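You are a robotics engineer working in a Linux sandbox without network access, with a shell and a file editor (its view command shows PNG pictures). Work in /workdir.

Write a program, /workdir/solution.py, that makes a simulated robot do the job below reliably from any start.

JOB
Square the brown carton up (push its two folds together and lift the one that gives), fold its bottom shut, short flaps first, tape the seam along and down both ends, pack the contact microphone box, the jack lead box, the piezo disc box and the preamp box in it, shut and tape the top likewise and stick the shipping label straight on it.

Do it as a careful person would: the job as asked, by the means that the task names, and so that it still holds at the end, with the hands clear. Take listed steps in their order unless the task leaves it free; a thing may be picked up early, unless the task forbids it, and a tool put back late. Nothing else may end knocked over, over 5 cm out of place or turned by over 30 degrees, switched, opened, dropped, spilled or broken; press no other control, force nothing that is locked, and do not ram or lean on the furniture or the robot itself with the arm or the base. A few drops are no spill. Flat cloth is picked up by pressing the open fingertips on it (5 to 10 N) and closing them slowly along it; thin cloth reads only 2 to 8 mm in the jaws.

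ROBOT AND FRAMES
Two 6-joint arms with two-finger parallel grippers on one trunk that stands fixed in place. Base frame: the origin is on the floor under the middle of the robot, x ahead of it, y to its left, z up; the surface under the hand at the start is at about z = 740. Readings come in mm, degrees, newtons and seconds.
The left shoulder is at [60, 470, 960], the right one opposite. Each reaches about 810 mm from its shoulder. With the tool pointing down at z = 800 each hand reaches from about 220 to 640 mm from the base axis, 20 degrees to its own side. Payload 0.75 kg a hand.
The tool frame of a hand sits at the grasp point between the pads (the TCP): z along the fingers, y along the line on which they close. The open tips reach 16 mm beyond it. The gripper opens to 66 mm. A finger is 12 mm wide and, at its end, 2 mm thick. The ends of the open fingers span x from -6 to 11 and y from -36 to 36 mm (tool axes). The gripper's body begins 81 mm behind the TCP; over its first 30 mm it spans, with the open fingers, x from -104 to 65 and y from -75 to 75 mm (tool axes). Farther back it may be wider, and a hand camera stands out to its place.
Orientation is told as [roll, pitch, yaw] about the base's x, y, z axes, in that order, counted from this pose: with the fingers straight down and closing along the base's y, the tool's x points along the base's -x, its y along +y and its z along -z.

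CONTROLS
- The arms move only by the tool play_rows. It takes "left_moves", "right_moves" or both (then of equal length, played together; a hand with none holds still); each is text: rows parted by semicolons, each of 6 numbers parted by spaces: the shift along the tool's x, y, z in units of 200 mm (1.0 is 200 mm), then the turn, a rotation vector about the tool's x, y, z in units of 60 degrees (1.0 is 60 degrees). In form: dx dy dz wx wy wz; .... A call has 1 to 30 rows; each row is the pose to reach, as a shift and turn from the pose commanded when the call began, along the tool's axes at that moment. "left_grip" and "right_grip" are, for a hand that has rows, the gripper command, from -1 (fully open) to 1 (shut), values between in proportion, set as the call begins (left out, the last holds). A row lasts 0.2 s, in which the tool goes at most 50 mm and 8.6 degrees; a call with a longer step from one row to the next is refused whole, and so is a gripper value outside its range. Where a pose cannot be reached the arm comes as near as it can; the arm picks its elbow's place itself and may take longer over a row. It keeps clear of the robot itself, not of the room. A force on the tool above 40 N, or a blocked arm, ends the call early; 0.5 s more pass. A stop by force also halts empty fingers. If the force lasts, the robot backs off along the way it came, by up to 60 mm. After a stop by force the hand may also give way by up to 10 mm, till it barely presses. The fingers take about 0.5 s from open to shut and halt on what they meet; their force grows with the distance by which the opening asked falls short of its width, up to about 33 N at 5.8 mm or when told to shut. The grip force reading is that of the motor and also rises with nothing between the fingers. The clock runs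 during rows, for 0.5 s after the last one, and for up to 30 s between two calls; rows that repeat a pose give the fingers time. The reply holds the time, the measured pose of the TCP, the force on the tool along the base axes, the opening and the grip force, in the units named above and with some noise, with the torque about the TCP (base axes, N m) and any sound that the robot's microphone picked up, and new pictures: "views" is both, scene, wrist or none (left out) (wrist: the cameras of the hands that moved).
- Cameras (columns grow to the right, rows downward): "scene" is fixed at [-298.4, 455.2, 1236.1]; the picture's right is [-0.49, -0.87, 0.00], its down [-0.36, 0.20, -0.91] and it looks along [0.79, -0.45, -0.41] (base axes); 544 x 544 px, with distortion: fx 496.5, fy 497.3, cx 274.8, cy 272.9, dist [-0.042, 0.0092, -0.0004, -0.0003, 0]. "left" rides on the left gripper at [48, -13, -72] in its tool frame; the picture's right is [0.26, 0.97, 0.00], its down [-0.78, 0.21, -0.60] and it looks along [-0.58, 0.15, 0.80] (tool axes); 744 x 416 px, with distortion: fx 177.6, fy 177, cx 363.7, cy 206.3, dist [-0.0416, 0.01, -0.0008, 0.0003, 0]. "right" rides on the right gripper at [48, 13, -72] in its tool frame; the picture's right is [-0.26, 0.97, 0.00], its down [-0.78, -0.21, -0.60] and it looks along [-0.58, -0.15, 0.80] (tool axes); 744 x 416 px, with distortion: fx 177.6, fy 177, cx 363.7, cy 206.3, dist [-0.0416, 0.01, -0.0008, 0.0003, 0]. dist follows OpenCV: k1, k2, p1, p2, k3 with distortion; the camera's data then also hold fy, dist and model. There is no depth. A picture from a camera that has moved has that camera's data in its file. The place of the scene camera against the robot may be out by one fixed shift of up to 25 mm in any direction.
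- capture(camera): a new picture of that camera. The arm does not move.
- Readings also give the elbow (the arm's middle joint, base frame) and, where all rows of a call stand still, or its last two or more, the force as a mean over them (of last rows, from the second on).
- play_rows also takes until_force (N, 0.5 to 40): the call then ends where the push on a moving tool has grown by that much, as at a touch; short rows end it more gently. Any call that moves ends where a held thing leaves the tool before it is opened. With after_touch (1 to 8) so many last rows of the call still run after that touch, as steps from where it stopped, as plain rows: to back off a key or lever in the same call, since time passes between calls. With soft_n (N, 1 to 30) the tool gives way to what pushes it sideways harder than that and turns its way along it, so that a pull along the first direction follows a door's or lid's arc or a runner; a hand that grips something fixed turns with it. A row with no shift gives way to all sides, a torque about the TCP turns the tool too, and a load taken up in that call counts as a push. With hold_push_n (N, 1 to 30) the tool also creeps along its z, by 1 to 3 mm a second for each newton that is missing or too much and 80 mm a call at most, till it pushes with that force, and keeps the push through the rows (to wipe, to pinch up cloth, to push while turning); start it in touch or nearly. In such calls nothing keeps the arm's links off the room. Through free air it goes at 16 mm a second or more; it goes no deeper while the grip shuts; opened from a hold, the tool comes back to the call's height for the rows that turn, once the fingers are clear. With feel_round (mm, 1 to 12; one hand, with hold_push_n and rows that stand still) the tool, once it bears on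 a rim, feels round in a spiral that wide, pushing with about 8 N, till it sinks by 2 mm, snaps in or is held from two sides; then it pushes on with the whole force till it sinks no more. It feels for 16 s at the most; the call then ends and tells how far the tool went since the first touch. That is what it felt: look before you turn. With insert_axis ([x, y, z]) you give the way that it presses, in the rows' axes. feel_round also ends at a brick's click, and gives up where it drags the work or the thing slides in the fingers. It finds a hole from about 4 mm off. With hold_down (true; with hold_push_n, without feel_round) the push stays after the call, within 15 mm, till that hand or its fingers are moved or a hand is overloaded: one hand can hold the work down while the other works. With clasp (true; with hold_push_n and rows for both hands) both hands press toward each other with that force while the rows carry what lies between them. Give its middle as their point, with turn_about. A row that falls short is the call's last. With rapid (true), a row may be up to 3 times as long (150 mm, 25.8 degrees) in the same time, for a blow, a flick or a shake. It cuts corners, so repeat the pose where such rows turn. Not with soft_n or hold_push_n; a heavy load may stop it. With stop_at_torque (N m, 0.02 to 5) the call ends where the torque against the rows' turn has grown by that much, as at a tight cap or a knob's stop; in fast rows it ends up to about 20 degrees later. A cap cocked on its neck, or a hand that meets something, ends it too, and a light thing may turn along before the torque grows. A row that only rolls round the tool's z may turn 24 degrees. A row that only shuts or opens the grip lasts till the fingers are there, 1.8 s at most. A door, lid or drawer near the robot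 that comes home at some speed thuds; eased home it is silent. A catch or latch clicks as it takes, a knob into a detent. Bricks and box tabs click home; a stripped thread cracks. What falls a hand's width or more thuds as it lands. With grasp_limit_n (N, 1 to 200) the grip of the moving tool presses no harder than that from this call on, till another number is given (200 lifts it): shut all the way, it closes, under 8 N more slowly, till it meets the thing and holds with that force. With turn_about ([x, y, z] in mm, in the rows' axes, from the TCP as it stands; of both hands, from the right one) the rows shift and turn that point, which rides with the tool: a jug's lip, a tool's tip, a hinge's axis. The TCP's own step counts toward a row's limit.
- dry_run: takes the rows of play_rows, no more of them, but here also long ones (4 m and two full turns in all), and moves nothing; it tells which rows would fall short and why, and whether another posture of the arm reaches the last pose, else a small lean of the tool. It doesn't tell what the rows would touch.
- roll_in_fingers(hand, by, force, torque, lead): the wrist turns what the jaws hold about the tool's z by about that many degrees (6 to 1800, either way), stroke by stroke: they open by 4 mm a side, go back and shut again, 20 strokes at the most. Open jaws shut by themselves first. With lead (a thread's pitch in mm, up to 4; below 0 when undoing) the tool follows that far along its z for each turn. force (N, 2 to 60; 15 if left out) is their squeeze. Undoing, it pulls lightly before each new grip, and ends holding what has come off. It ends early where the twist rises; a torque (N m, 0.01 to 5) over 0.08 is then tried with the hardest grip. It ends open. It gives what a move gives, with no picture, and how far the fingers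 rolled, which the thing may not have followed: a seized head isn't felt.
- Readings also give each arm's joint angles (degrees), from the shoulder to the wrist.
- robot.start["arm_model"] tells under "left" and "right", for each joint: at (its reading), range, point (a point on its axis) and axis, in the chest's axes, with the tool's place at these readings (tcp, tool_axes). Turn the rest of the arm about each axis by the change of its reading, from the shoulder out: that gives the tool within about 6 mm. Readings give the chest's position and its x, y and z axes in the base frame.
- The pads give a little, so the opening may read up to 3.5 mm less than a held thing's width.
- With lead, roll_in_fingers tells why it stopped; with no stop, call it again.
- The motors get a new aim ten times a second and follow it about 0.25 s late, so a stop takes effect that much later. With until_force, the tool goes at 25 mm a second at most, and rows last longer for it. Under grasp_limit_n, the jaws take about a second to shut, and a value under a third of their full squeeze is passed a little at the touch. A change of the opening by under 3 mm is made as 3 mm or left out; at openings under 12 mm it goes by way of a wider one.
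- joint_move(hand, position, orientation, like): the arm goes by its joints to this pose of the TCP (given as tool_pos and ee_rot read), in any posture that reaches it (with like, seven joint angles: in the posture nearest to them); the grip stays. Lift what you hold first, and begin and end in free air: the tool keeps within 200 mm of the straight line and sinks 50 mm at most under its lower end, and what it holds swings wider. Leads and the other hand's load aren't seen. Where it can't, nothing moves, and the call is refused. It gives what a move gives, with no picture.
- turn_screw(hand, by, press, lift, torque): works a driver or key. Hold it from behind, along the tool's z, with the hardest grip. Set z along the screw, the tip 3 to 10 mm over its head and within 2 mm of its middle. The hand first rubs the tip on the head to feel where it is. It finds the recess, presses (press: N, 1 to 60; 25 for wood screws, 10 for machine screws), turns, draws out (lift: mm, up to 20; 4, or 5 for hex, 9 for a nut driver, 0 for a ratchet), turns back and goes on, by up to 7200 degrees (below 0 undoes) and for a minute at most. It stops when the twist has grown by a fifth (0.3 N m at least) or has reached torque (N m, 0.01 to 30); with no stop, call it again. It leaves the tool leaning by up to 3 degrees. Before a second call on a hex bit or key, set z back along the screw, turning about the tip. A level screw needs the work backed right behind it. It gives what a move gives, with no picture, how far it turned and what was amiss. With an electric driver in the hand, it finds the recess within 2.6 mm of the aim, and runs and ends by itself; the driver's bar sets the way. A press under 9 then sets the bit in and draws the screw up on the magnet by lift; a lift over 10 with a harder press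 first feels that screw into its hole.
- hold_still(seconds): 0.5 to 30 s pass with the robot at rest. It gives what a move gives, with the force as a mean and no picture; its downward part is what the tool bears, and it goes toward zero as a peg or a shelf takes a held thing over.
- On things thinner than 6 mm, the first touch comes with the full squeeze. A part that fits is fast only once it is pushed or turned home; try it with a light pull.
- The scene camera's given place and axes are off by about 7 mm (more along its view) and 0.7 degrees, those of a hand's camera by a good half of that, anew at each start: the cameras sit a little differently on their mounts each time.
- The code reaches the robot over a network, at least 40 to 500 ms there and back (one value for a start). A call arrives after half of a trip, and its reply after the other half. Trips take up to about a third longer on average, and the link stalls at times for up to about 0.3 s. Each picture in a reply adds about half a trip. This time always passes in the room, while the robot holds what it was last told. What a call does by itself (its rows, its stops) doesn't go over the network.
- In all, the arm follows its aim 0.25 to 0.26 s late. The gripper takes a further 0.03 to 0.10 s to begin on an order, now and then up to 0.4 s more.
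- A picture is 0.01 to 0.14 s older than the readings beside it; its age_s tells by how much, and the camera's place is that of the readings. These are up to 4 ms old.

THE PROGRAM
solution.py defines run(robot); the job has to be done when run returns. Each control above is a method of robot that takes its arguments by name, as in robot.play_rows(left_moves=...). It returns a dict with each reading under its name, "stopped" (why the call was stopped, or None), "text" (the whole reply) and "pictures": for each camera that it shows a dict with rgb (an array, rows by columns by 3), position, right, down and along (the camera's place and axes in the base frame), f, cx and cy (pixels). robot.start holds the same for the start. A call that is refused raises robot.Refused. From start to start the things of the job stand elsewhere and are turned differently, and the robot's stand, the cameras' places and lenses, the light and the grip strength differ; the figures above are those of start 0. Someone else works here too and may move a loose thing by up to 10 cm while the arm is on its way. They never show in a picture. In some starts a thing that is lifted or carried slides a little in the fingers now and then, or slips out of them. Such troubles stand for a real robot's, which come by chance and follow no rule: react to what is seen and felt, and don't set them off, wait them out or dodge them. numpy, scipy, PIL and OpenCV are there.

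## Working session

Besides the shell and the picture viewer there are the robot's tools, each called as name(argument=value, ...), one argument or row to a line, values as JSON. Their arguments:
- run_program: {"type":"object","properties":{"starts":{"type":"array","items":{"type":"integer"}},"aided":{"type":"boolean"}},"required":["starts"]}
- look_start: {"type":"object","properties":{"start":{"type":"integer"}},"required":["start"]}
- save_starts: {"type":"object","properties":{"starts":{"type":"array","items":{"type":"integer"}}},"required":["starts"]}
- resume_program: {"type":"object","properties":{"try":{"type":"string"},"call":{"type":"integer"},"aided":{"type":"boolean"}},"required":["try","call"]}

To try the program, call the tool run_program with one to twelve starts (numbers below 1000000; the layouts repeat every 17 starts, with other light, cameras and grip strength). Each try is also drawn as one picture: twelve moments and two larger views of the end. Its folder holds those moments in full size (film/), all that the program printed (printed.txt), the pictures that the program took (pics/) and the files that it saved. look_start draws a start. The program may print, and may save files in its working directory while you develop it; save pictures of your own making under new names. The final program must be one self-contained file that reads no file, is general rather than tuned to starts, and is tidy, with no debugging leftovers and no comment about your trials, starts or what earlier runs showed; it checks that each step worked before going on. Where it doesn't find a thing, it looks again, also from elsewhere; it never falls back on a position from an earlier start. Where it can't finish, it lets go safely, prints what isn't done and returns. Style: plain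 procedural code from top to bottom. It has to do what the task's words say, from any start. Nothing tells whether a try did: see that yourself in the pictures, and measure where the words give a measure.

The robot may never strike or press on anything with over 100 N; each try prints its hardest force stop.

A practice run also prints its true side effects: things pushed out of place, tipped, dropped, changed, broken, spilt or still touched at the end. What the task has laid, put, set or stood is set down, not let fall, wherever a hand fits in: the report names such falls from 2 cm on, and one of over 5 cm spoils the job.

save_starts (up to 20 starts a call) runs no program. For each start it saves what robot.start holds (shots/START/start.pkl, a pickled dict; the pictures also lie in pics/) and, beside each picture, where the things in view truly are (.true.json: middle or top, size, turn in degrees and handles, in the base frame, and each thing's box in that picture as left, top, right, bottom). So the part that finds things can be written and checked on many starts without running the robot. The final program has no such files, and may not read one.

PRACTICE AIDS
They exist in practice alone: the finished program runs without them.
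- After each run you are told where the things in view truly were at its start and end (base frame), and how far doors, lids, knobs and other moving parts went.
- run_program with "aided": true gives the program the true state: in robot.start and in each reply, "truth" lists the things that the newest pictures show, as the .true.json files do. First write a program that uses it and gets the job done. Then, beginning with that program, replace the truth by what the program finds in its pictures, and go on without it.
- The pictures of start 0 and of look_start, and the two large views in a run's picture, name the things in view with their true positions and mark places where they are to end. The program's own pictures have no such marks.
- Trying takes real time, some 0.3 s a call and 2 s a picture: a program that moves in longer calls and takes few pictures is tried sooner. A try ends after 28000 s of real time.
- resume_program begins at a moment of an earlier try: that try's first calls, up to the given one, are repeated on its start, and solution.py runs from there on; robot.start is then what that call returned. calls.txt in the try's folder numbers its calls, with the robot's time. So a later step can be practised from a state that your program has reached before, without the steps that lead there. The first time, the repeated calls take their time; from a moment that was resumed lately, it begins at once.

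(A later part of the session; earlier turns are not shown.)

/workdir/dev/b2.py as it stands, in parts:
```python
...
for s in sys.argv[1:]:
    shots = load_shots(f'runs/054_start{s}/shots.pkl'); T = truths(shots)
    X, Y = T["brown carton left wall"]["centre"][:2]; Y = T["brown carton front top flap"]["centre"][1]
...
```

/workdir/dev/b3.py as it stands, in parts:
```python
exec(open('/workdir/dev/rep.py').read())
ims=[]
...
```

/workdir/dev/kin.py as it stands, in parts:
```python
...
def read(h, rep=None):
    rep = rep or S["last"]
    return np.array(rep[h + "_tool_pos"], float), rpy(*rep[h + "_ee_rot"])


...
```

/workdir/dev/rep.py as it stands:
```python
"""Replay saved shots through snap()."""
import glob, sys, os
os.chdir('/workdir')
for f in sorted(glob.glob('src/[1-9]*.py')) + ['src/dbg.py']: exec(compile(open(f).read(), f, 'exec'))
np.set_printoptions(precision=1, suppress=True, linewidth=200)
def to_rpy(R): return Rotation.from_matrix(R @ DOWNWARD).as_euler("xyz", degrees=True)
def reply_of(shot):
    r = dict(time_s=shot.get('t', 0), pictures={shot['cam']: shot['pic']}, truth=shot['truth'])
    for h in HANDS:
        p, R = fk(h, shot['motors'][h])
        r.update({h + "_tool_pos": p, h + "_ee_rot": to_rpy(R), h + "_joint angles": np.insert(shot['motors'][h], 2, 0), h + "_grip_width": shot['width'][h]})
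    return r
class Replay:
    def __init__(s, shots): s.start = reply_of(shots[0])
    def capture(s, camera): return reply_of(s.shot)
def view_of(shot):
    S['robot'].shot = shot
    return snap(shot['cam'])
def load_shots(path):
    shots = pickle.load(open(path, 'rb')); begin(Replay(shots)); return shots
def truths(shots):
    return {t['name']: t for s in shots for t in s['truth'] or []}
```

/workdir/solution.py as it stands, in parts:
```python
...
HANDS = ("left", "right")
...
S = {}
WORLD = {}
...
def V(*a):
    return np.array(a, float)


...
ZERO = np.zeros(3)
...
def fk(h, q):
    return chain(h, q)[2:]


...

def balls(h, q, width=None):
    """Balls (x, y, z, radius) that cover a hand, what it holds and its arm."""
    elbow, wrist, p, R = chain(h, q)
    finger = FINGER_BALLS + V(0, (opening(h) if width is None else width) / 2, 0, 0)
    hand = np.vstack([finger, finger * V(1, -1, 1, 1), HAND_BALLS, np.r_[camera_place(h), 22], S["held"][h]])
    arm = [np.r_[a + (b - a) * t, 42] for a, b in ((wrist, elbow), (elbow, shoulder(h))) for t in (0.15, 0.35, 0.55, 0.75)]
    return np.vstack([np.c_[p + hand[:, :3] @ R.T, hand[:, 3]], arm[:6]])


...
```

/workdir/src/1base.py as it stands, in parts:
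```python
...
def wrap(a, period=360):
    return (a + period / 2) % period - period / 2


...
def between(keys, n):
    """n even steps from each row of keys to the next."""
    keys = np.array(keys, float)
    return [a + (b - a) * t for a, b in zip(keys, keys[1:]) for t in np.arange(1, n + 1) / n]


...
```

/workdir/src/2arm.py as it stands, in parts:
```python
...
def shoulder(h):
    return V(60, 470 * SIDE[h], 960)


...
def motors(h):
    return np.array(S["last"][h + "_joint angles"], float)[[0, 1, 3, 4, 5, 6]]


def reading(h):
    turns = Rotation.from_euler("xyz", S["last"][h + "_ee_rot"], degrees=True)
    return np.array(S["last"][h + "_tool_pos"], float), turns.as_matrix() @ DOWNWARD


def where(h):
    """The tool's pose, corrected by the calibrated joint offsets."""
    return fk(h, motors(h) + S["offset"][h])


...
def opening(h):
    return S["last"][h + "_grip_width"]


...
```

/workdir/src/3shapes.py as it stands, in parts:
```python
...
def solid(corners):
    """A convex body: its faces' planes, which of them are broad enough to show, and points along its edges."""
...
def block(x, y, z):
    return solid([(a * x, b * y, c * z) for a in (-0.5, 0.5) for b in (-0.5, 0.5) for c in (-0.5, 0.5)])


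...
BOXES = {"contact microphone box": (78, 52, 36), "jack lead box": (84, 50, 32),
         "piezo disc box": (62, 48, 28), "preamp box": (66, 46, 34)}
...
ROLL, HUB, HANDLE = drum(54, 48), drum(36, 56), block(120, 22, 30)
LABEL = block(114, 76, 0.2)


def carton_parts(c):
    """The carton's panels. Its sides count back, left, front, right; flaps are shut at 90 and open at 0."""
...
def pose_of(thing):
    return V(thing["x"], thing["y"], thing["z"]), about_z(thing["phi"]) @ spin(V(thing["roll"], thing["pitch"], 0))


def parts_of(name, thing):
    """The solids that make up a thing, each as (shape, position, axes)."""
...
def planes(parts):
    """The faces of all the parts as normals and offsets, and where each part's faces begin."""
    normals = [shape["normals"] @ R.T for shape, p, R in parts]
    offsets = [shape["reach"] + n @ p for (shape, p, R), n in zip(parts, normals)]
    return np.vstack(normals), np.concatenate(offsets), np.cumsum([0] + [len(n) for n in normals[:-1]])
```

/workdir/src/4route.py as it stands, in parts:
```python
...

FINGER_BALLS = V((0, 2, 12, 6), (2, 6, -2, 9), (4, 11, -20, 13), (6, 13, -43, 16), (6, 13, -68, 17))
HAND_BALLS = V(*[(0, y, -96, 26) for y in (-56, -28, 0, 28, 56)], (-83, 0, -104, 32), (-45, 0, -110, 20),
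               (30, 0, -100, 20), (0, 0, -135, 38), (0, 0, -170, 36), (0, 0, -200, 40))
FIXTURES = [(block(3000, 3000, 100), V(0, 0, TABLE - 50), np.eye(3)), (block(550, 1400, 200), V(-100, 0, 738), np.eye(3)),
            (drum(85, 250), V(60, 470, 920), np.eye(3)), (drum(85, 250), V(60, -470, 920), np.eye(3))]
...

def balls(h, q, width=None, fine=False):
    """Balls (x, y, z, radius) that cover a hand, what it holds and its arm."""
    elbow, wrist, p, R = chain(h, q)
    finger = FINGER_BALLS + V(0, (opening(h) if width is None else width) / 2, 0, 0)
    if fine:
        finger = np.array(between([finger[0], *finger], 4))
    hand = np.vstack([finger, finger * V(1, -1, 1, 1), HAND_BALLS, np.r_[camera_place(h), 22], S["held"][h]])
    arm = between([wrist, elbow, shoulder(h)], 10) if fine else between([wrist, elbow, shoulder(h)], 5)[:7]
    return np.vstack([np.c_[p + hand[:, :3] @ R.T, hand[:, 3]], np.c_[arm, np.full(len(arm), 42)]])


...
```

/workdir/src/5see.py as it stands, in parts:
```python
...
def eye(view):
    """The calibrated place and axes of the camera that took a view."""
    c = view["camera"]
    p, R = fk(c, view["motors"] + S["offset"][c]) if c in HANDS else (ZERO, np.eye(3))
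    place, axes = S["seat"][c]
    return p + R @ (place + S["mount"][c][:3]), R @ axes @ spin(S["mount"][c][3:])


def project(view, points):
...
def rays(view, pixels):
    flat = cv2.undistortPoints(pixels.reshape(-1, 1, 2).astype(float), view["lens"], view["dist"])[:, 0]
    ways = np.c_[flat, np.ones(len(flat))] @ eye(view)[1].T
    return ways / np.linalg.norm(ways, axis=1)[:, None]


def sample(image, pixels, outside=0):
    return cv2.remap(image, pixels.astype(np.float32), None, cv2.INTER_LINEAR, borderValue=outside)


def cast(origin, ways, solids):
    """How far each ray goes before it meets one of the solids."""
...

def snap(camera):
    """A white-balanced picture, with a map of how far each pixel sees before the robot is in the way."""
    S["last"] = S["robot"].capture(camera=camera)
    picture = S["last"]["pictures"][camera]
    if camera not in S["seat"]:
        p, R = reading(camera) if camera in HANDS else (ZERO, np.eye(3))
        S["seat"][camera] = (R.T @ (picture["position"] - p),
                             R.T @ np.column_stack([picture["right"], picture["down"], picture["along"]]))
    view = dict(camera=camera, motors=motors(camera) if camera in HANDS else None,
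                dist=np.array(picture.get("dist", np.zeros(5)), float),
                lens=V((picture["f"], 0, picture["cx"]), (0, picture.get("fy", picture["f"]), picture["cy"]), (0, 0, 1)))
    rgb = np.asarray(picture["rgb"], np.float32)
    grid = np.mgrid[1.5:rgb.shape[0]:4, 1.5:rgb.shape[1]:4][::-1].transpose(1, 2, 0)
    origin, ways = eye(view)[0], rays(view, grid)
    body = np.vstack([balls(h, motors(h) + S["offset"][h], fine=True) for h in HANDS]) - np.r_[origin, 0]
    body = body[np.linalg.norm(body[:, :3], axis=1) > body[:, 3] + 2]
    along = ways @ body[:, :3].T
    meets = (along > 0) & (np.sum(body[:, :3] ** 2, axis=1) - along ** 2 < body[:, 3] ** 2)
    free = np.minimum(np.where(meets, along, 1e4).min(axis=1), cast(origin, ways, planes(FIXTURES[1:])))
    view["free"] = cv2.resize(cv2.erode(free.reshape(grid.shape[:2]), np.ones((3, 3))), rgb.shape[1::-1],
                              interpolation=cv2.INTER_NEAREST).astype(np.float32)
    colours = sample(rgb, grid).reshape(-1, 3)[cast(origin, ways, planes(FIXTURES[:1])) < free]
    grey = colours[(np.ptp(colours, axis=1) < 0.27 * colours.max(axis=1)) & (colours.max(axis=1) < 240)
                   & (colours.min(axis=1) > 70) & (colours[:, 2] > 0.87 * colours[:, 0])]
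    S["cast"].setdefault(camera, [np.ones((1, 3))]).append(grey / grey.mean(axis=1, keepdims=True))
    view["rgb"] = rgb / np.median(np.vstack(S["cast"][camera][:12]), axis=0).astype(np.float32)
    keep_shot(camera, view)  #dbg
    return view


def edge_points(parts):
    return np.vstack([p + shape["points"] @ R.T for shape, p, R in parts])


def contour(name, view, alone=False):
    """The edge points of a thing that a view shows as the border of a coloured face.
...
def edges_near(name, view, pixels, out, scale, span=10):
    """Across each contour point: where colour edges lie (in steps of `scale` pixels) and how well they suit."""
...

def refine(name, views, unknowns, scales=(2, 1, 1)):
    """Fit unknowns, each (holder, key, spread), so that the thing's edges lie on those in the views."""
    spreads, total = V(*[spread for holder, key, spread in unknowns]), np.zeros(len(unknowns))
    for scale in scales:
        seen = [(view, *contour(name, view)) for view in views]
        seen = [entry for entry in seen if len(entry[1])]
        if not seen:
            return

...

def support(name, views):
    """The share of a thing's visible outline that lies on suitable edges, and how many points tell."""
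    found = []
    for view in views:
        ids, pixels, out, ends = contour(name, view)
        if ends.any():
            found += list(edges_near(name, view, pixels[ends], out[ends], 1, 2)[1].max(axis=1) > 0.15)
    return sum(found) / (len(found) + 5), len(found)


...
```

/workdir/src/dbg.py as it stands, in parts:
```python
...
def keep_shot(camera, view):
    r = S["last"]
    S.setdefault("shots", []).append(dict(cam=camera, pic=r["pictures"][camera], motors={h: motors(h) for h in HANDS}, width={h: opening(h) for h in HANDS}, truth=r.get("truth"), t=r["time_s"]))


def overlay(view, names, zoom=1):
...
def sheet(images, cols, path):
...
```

View /workdir/v/m.png

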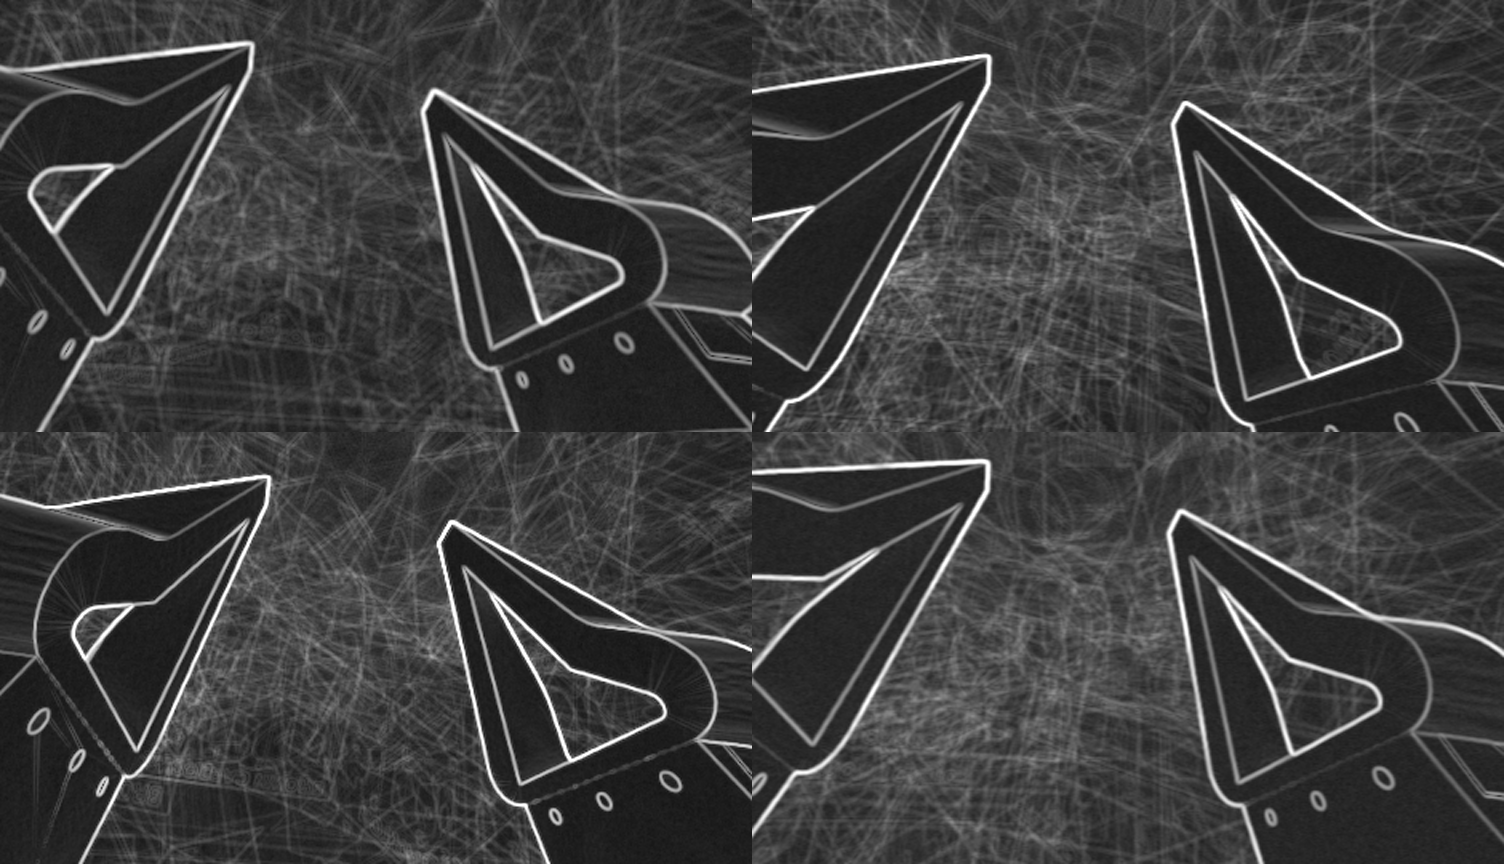

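```bash
cd /workdir && cat > dev/b4.py <<'E'
exec(open('/workdir/dev/rep.py').read())
from scipy.optimize import least_squares, minimize
cams=[]
for s in (0,2,10,12,16):
    shots = load_shots(f'runs/054_start{s}/shots.pkl')
    for h in HANDS:
        mine=[x for x in shots if x['cam']==h]
        view = view_of(mine[3])
        g = np.mean([np.sqrt(np.hypot(cv2.Sobel(i.mean(2),-1,1,0), cv2.Sobel(i.mean(2),-1,0,1))) for i in (x['pic']['rgb'].astype(np.float32) for x in mine)],axis=0)
        cams.append((s,h,dict(view,camera='scene'),S['seat'][h],g, np.mean([x['width'][h] for x in mine])))
def pix(cam, m, T):
    s,h,view,seat,g,w = cam
    S['seat']['scene']=seat; S['mount']['scene']=np.r_[m,np.zeros(6-len(m))]
    P = np.vstack([np.linspace(T[i],T[i+1],n+2)[1:-1] for i,n in ((0,25),(1,5),(2,25))]) + V(0,w/2,0)
    return project(view, np.vstack([P,P*V(1,-1,1)]))
def tmpl(t): return V((t[0],t[1],-45),(t[2],t[3],16),(t[4],t[5],16),(t[6],t[7],-35))
t = V(-10,1,-6,0,6,2,21,14)
M=[]
for cam in cams:
    g3=cv2.GaussianBlur(cam[4],(0,0),3)
    grid=np.mgrid[-8:9:2,-8:9:2,-8:9:2].reshape(3,-1).T
    m=max(grid,key=lambda m: sample(g3,pix(cam,m,tmpl(t))[None]).mean()); M.append(m.astype(float))
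M=np.array(M)
for blur in (4,2,1,0.7):
    G=[cv2.GaussianBlur(c[4],(0,0),blur) for c in cams]
    from scipy.ndimage import map_coordinates
    def cost(x):
        t=x[:8]; M=x[8:].reshape(-1,3)
        return -sum(map_coordinates(g,pix(c,m,tmpl(t)).T[::-1],order=1).mean() for c,m,g in zip(cams,M,G)) + 0.3*((t[2]+6)**2+t[3]**2+(t[4]-6)**2+(t[5]-1.5)**2)
    r=minimize(cost,np.r_[t,M.ravel()],method='BFGS',options=dict(eps=0.02,maxiter=40)); t=r.x[:8]; M=r.x[8:].reshape(-1,3)
    print(blur, round(r.fun,1), t, M.mean(0))
for c,m in zip(cams,M): print(c[0],c[1],m, c[3][0], round(c[5],1))
out=[]
for c,m in list(zip(cams,M))[:4]:
    im=cv2.resize(np.repeat(np.clip(c[4]*10,0,255).astype(np.uint8)[...,None],3,2),None,fx=2,fy=2)
    for u in pix(c,m,tmpl(t)): cv2.circle(im,tuple(int(v) for v in (u*2+.5)*16),24,(255,0,0),-1,cv2.LINE_AA,4)
    out.append(im[260:720,360:1110])
sheet(out,2,'v/m.png')
E
python3 dev/b4.py
```

```text
4 -82.2 [-18.2   2.5  -5.7   0.4   5.5   1.4  20.2  11.5] [ 0.4 -1.4 -3.2]
2 -112.3 [-25.4   5.5  -5.6   0.4   4.5   1.2  15.1  22. ] [-0.8 -1.4 -3.1]
1 -146.4 [-25.4   5.5  -5.5   0.5   4.3   1.1  15.1  22. ] [-0.9 -1.4 -3.1]
0.7 -158.6 [-25.4   5.6  -5.5   0.5   4.4   1.1  15.   22. ] [-0.9 -1.4 -3.1]
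0 left [-1.  -0.4 -3.7] [ 48.2 -12.4 -74.2] 66.0
0 right [-0.2 -2.2  4.2] [ 48.3  12.9 -73.6] 66.0
2 left [-2.7 -6.  -3.4] [ 48.1 -13.2 -73.6] 65.9
2 right [-5.4 -4.8 -2.1] [ 48.1  12.8 -73.4] 65.9
10 left [-5.5 -2.  -0.5] [ 47.9 -13.3 -73.1] 66.1
10 right [  1.   -1.2 -10. ] [ 47.6  13.  -73.3] 66.1
12 left [ 3.3 -3.1 -0.8] [ 47.1 -12.5 -73. ] 66.0
12 right [-3.2 -0.7  0.9] [ 47.7  12.9 -73.5] 66.0
16 left [ 0.8  2.1 -9.7] [ 47.6 -12.4 -73.3] 66.0
16 right [ 4.   3.9 -5.4] [ 48.4  12.8 -73.6] 66.0
```

View /workdir/v/m.png

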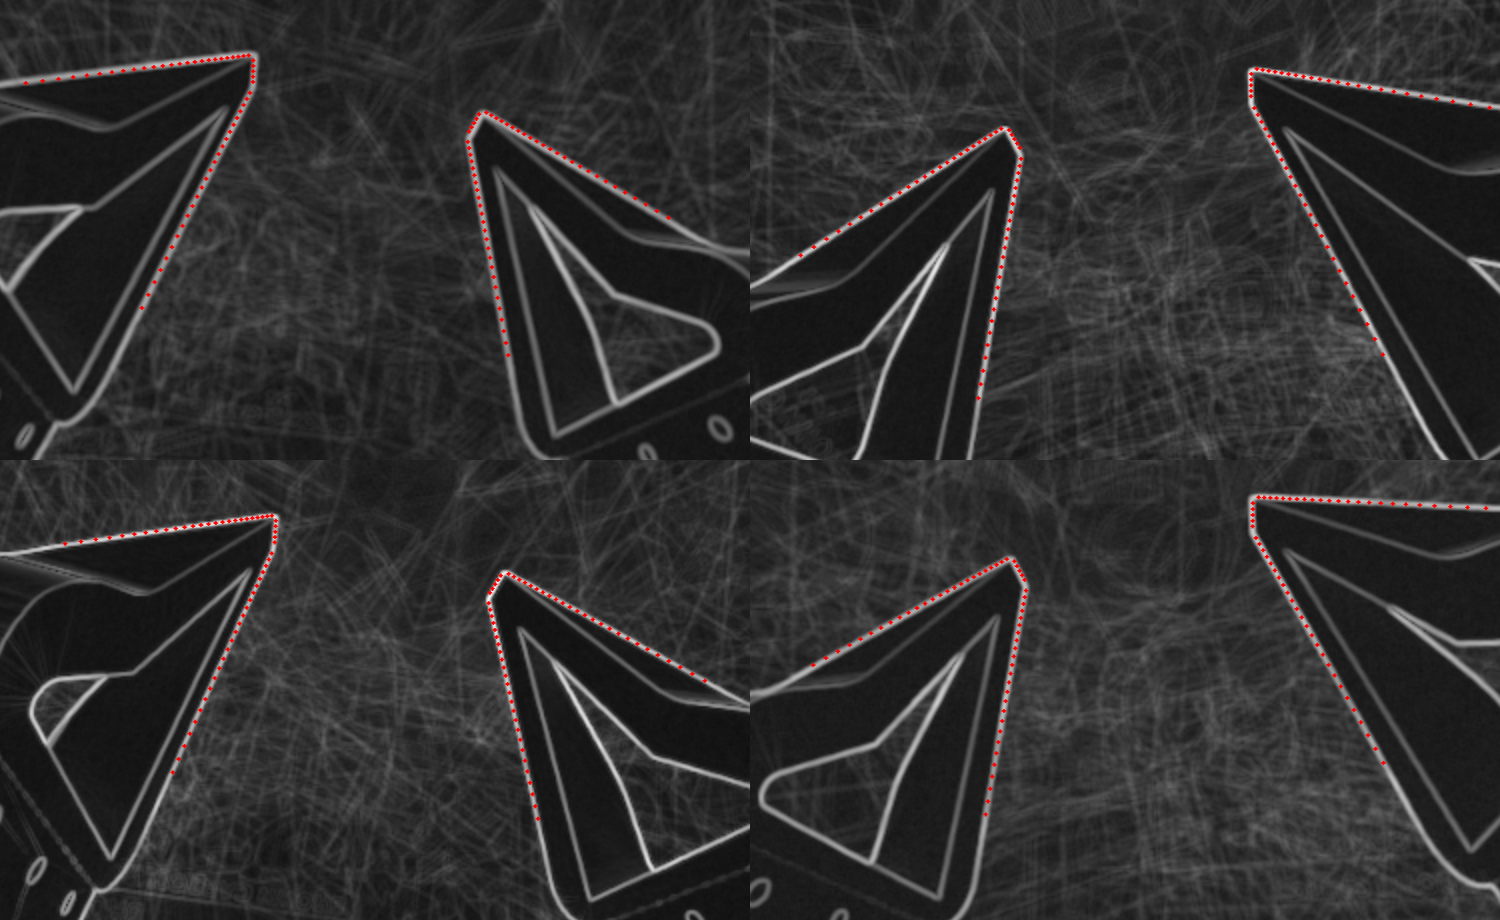

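```bash
cd /workdir
python3 - <<'E'
p='/workdir/src/4route.py'; s=open(p).read()
s=s.replace('''FINGER_BALLS = V((0, 2, 12, 6), (2, 6, -2, 9), (4, 11, -20, 13), (6, 13, -43, 16), (6, 13, -68, 17))''',
'''FINGER_BALLS = V((3, 2, 12, 6), (2, 6, -2, 9), (0, 11, -20, 14), (-6, 15, -48, 16), (18, 15, -52, 16), (2, 14, -70, 18))''')
s=s.replace('''def balls(h, q, width=None, fine=False):''','''def balls(h, q, width=None):''')
s=s.replace('''    if fine:
        finger = np.array(between([finger[0], *finger], 4))
''','')
s=s.replace('''    arm = between([wrist, elbow, shoulder(h)], 10) if fine else between([wrist, elbow, shoulder(h)], 5)[:7]''','''    arm = between([wrist, elbow, shoulder(h)], 6)[:9]''')
s=s.replace('''HAND_BALLS = V(*[(0, y, -96, 26) for y in (-56, -28, 0, 28, 56)], (-83, 0, -104, 32), (-45, 0, -110, 20),
               (30, 0, -100, 20), (0, 0, -135, 38), (0, 0, -170, 36), (0, 0, -200, 40))''','''HAND_BALLS = V(*[(0, y, -96, 26) for y in (-56, -28, 0, 28, 56)], (-83, 0, -104, 32), (-45, 0, -110, 20),
               (30, 0, -100, 20), (0, 0, -135, 38), (0, 0, -170, 36), (0, 0, -200, 40))''')
open(p,'w').write(s)
p='/workdir/src/3shapes.py'; s=open(p).read()
s=s.replace('''LABEL = block(114, 76, 0.2)
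''','''LABEL = block(114, 76, 0.2)
FINGER = solid([(x, y, z) for xs, ys, z in (((-2, 9), (0, 2), 16), ((-24, 33), (4, 28), -52), ((-24, 30), (4, 28), -80))
                for x in xs for y in ys])
''')
open(p,'w').write(s)
p='/workdir/src/5see.py'; s=open(p).read()
a=s.index('def snap('); b=s.index('def edge_points')
s=s[:a]+'''def mask(view):
    """Note how far each pixel of a view sees before the robot is in the way; gives the pixels that see the table."""
    size = view["rgb"].shape
    grid = np.mgrid[1.5:size[0]:4, 1.5:size[1]:4][::-1].transpose(1, 2, 0)
    origin, ways, body, parts = eye(view)[0], rays(view, grid), [], FIXTURES[1:]
    for h, (angles, width) in view["arms"].items():
        p, R = fk(h, angles + S["offset"][h])
        parts += [(FINGER, p + s * width / 2 * R[:, 1], R * V(1, s, 1)) for s in (-1, 1)]
        if h != view["camera"]:
            body += list(balls(h, angles + S["offset"][h], width)[2 * len(FINGER_BALLS):] - np.r_[origin, -5])
    body = np.array(body)
    along = ways @ body[:, :3].T
    meets = (along > 0) & (np.sum(body[:, :3] ** 2, axis=1) - along ** 2 < body[:, 3] ** 2)
    free = np.minimum(np.where(meets, along, 1e4).min(axis=1), cast(origin, ways, planes(parts)))
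    view["free"] = cv2.resize(cv2.erode(free.reshape(grid.shape[:2]), np.ones((3, 3))), size[1::-1],
                              interpolation=cv2.INTER_NEAREST).astype(np.float32)
    return grid.reshape(-1, 2)[cast(origin, ways, planes(FIXTURES[:1])) < free]


def snap(camera):
    """A picture, white-balanced on the grey mat, with what it takes to place its camera."""
    S["last"] = S["robot"].capture(camera=camera)
    picture = S["last"]["pictures"][camera]
    if camera not in S["seat"]:
        p, R = reading(camera) if camera in HANDS else (ZERO, np.eye(3))
        S["seat"][camera] = (R.T @ (picture["position"] - p),
                             R.T @ np.column_stack([picture["right"], picture["down"], picture["along"]]))
    view = dict(camera=camera, arms={h: (motors(h), opening(h)) for h in HANDS},
                rgb=np.array(picture["rgb"], np.float32), dist=np.array(picture.get("dist", np.zeros(5)), float),
                lens=V((picture["f"], 0, picture["cx"]), (0, picture.get("fy", picture["f"]), picture["cy"]), (0, 0, 1)))
    columns, rows = mask(view).astype(int).T
    colours = view["rgb"][rows, columns]
    grey = colours[(np.ptp(colours, axis=1) < 0.27 * colours.max(axis=1)) & (colours.max(axis=1) < 240)
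                   & (colours.min(axis=1) > 70) & (colours[:, 2] > 0.87 * colours[:, 0])]
    S["cast"].setdefault(camera, [np.ones((1, 3))]).append(grey / grey.mean(axis=1, keepdims=True))
    view["rgb"] /= np.median(np.vstack(S["cast"][camera][:12]), axis=0)
    keep_shot(camera, view)  #dbg
    return view


'''+s[b:]
s=s.replace('''fk(c, view["motors"] + S["offset"][c])''','''fk(c, view["arms"][c][0] + S["offset"][c])''')
a=s.index('def refine('); b=s.index('def support')
s=s[:a]+'''def refine(names, views, unknowns, scales):
    """Fit unknowns, each (holder, key, spread), so that the things' edges lie on those in the views."""
    spreads, total = V(*[spread for holder, key, spread in unknowns]), np.zeros(len(unknowns))
    for scale in scales:
        seen = [(name, view, *contour(name, view)[:3]) for name in names for view in views]
        seen = [entry for entry in seen if len(entry[2])]
        if not seen:
            return

        def across():
            points = {name: edge_points(parts_of(name, WORLD[name])) for name in names}
            return np.concatenate([np.sum((project(view, points[name][ids]) - pixels) * out, axis=1)
                                   for name, view, ids, pixels, out in seen]) / scale

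        slopes = []
        for holder, key, spread in unknowns:
            holder[key] += 0.01 * spread
            slopes.append(across() / 0.01)
            holder[key] -= 0.01 * spread
        J, change = np.transpose(slopes), np.zeros(len(unknowns))
        places, suit = map(np.vstack, zip(*[edges_near(name, view, pixels, out, scale) for name, view, ids, pixels, out in seen]))
        for width in (4.5, 3.5, 2.6, 2, 1.5, 1.2, 1.2):
            weights = suit * np.exp(-0.5 * ((places - (J @ change)[:, None]) / width) ** 2)
            weights /= (weights.sum(axis=1, keepdims=True) + 0.25) * 2 * width ** 2
            change = np.linalg.solve((J.T * weights.sum(axis=1)) @ J + np.eye(len(unknowns)),
                                     J.T @ np.sum(weights * places, axis=1) - total)
        total += change
        for (holder, key, spread), amount in zip(unknowns, change * spreads):
            holder[key] += amount


'''+s[b:]
open(p,'w').write(s)
E
cat >> dev/rep.py <<'E'
def calib(shots, views):
    c = WORLD["carton"] = dict(x=450, y=-20, z=0, phi=90, theta=2, tilt=0, lower=0, upper0=0, upper1=0, upper2=0, upper3=0)
    c['x'], c['y'], c['phi'] = search("carton", views[:1], 200, range(-20, 21, 10))[0]
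    unk = [(c,'x',15),(c,'y',15),(c,'phi',5)]
    refine(["carton"], views[:1], unk, (3,2,1))
    unk += [(S['offset'][h], i, sp) for h in HANDS for i, sp in enumerate((1,.5,.5,3,2,3))] + [(S['mount'][h], i, sp) for h in HANDS for i, sp in enumerate((4,4,4,.3,.3,.3))] + [(S['mount']['scene'], i, sp) for i, sp in enumerate((12,12,12,.7,.7,.7))]
    refine(["carton"], views[:1]+views[3:], unk, (6,4,3,2))
    for v in views: mask(v)
    refine(["carton"], views[:1]+views[3:], unk, (1,1,1))
    return unk
def crop(view, name, half=70, zoom=3):
    im = overlay(view, [name], zoom); u = project(view, edge_points(parts_of(name, WORLD[name]))).mean(0)
    return cv2.getRectSubPix(im, (2*half*zoom, 2*half*zoom), tuple(float(v) for v in u*zoom))
E
cat > dev/b5.py <<'E'
exec(open('/workdir/dev/rep.py').read())
ims=[]
for s in sys.argv[1:]:
    shots = load_shots(f'runs/054_start{s}/shots.pkl'); T = truths(shots)
    views = [view_of(x) for x in shots]; calib(shots, views); c=WORLD['carton']
    print(s, 'carton', V(c['x'],c['y'],c['phi']) - V(T["brown carton front top flap"]["centre"][0]-86.5, T["brown carton front top flap"]["centre"][1]-75, 90))
    for name in list(BOXES)+['label','gun']:
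        t0=time.time()
        z = 815 if name=='label' else 769 if name=='gun' else 746+BOXES[name][2]/2
        y = -490 if name=='label' else -330 if name=='gun' else 320
        t = WORLD[name] = dict(x=460,y=y,z=z,phi=0,roll=0,pitch=0)
        vs = views[21::2][:3]+views[-1:] if name in BOXES else views[22:27:2]+views[-1:]
        res=[]
        for b in search(name, vs, 220 if name in BOXES else 150, range(-90,90,15) if name in BOXES else range(-30,31,10)):
            t.update(x=b[0],y=b[1],phi=b[2],z=z,roll=0,pitch=0)
            refine([name], vs, [(t,k,sp) for k,sp in (('x',10),('y',10),('z',4),('phi',15),('roll',8 if name in BOXES else 1),('pitch',8 if name in BOXES else 1))], (3,2,1,1))
            res.append((support(name,vs), dict(t)))
        sup, best = max(res, key=lambda r:r[0][0]); t.update(best)
        tr = T[{'label':'shipping label','gun':'red tape gun'}.get(name,name)]
        p,R = pose_of(t)
        if name=='gun': p = p - R@V(35.5,8.5,0)
        print(' ', name[:8], p-tr['centre'], 'yaw', round(wrap(t['phi']-tr['yaw']-90*(name!='gun'),180),1), 'tilt', round(np.hypot(t['roll'],t['pitch'])), tr['tilt'], [(round(r[0][0],2),r[0][1]) for r in res], round(time.time()-t0,1))
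ims=[crop(v,n,95,2) for n in ('gun','label') for v in views[22:27:2]]+[crop(views[21],n,48,4) for n in BOXES]+[crop(views[-1],n,48,4) for n in ('gun','label')]
sheet(ims,4,'v/m.png')
E
python3 dev/b5.py 0 10 12 16 2 | sed 's/np.float64//g'
```

```text
0 carton [-1.6 -0.9 -0.1]
  contact  [ 0.4 -1.6  0.2] yaw -0.2 tilt 3 0 [((0.94), 120), ((0.9), 120), ((0.9), 120)] 0.5
  jack lea [ 1.2 -1.5 -0.5] yaw 0.1 tilt 10 11 [((0.93), 94), ((0.93), 94), ((0.95), 94)] 0.5
  piezo di [ 1.9 -2.7 -0.3] yaw -1.1 tilt 11 13 [((0.92), 92), ((0.64), 90), ((0.93), 92)] 0.5
  preamp b [ 0.3 -1.6  0.4] yaw 0.7 tilt 1 0 [((0.96), 111), ((0.96), 107), ((0.59), 100)] 0.5
  label [-2.9 -1.7  0.7] yaw -0.6 tilt 1 0 [((0.97), 170), ((0.97), 170), ((0.97), 170)] 0.4
  gun [-0.5 -0.7 -1.1] yaw 1.1 tilt 1 0 [((0.41), 380), ((0.41), 380), ((0.42), 380)] 0.6
10 carton [ 0.4 -0.1 -0.3]
  contact  [ 1.  -0.2  1.4] yaw 1.0 tilt 2 0 [((0.88), 160), ((0.88), 160), ((0.88), 160)] 0.6
  jack lea [ 0.4 -0.1  0.9] yaw 0.0 tilt 8 8 [((0.93), 130), ((0.93), 130), ((0.93), 130)] 0.6
  piezo di [ 1.2 -0.1  0.4] yaw 0.4 tilt 3 0 [((0.67), 135), ((0.55), 134), ((0.66), 135)] 0.5
  preamp b [1.5 0.3 1.3] yaw 0.2 tilt 11 12 [((0.95), 144), ((0.95), 144), ((0.48), 137)] 0.5
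  label [-3.1 -0.4  2.1] yaw -0.2 tilt 1 0 [((0.95), 146), ((0.95), 146), ((0.95), 146)] 0.4
  gun [ 0.  -0.1  0. ] yaw 0.6 tilt 1 0 [((0.42), 374), ((0.41), 382), ((0.42), 382)] 0.6
12 carton [ 0.7 -1.8 -0.4]
  contact  [ 3.1 -2.6  0.7] yaw 1.0 tilt 11 10 [((0.83), 122), ((0.85), 122), ((0.48), 114)] 0.6
  jack lea [ 3.1 -2.6  0.8] yaw -0.8 tilt 2 0 [((0.9), 160), ((0.9), 160), ((0.9), 160)] 0.6
  piezo di [ 3.3 -2.   1.5] yaw 1.4 tilt 6 12 [((0.61), 109), ((0.62), 109), ((0.43), 104)] 0.6
  preamp b [ 3.3 -1.6  0.6] yaw -1.0 tilt 17 19 [((0.96), 113), ((0.96), 113), ((0.58), 109)] 0.6
  label [-0.5 -2.4 -2.2] yaw -0.8 tilt 1 0 [((0.94), 121), ((0.94), 121), ((0.94), 121)] 0.4
  gun [ 1.1 -1.  -3.1] yaw -0.0 tilt 1 0 [((0.33), 262), ((0.33), 262), ((0.33), 262)] 0.6
16 carton [ 3.2  0.4 -0.3]
  contact  [ 4.4  0.8 -0.4] yaw 0.6 tilt 2 0 [((0.91), 160), ((0.91), 160), ((0.92), 160)] 0.6
  jack lea [ 4.3  1.9 -0.6] yaw 0.4 tilt 1 0 [((0.93), 156), ((0.93), 156), ((0.94), 156)] 0.6
  piezo di [4.9 0.2 0. ] yaw 0.4 tilt 11 11 [((0.92), 128), ((0.93), 128), ((0.92), 128)] 0.5
  preamp b [ 5.1  0.1 -0.4] yaw -1.8 tilt 6 14 [((0.85), 82), ((0.85), 81), ((0.84), 82)] 0.6
  label [1.5 0.6 0.8] yaw -0.7 tilt 1 0 [((0.97), 176), ((0.97), 176), ((0.97), 176)] 0.5
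  gun [ 3.   1.  -1.8] yaw 0.6 tilt 1 0 [((0.31), 356), ((0.31), 355), ((0.31), 357)] 0.6
2 carton [-2.  -5.2 -0.3]
  contact  [ 1.  -7.5  2.1] yaw -0.6 tilt 0 0 [((0.92), 158), ((0.91), 158), ((0.92), 158)] 0.6
  jack lea [ 2.4 -5.7  1.3] yaw 0.2 tilt 0 0 [((0.96), 141), ((0.96), 141), ((0.52), 148)] 0.6
  piezo di [ 1.3 -6.7  0.5] yaw -0.1 tilt 3 0 [((0.49), 111), ((0.37), 100), ((0.49), 111)] 0.5
  preamp b [ 0.7 -5.7  2. ] yaw -0.5 tilt 11 12 [((0.93), 125), ((0.95), 125), ((0.53), 125)] 0.5
  label [-4.  -5.2 -0.2] yaw -0.7 tilt 1 0 [((0.96), 159), ((0.96), 159), ((0.96), 159)] 0.4
  gun [-2.  -4.8 -1.3] yaw -0.1 tilt 1 0 [((0.38), 346), ((0.38), 346), ((0.37), 347)] 0.6
```

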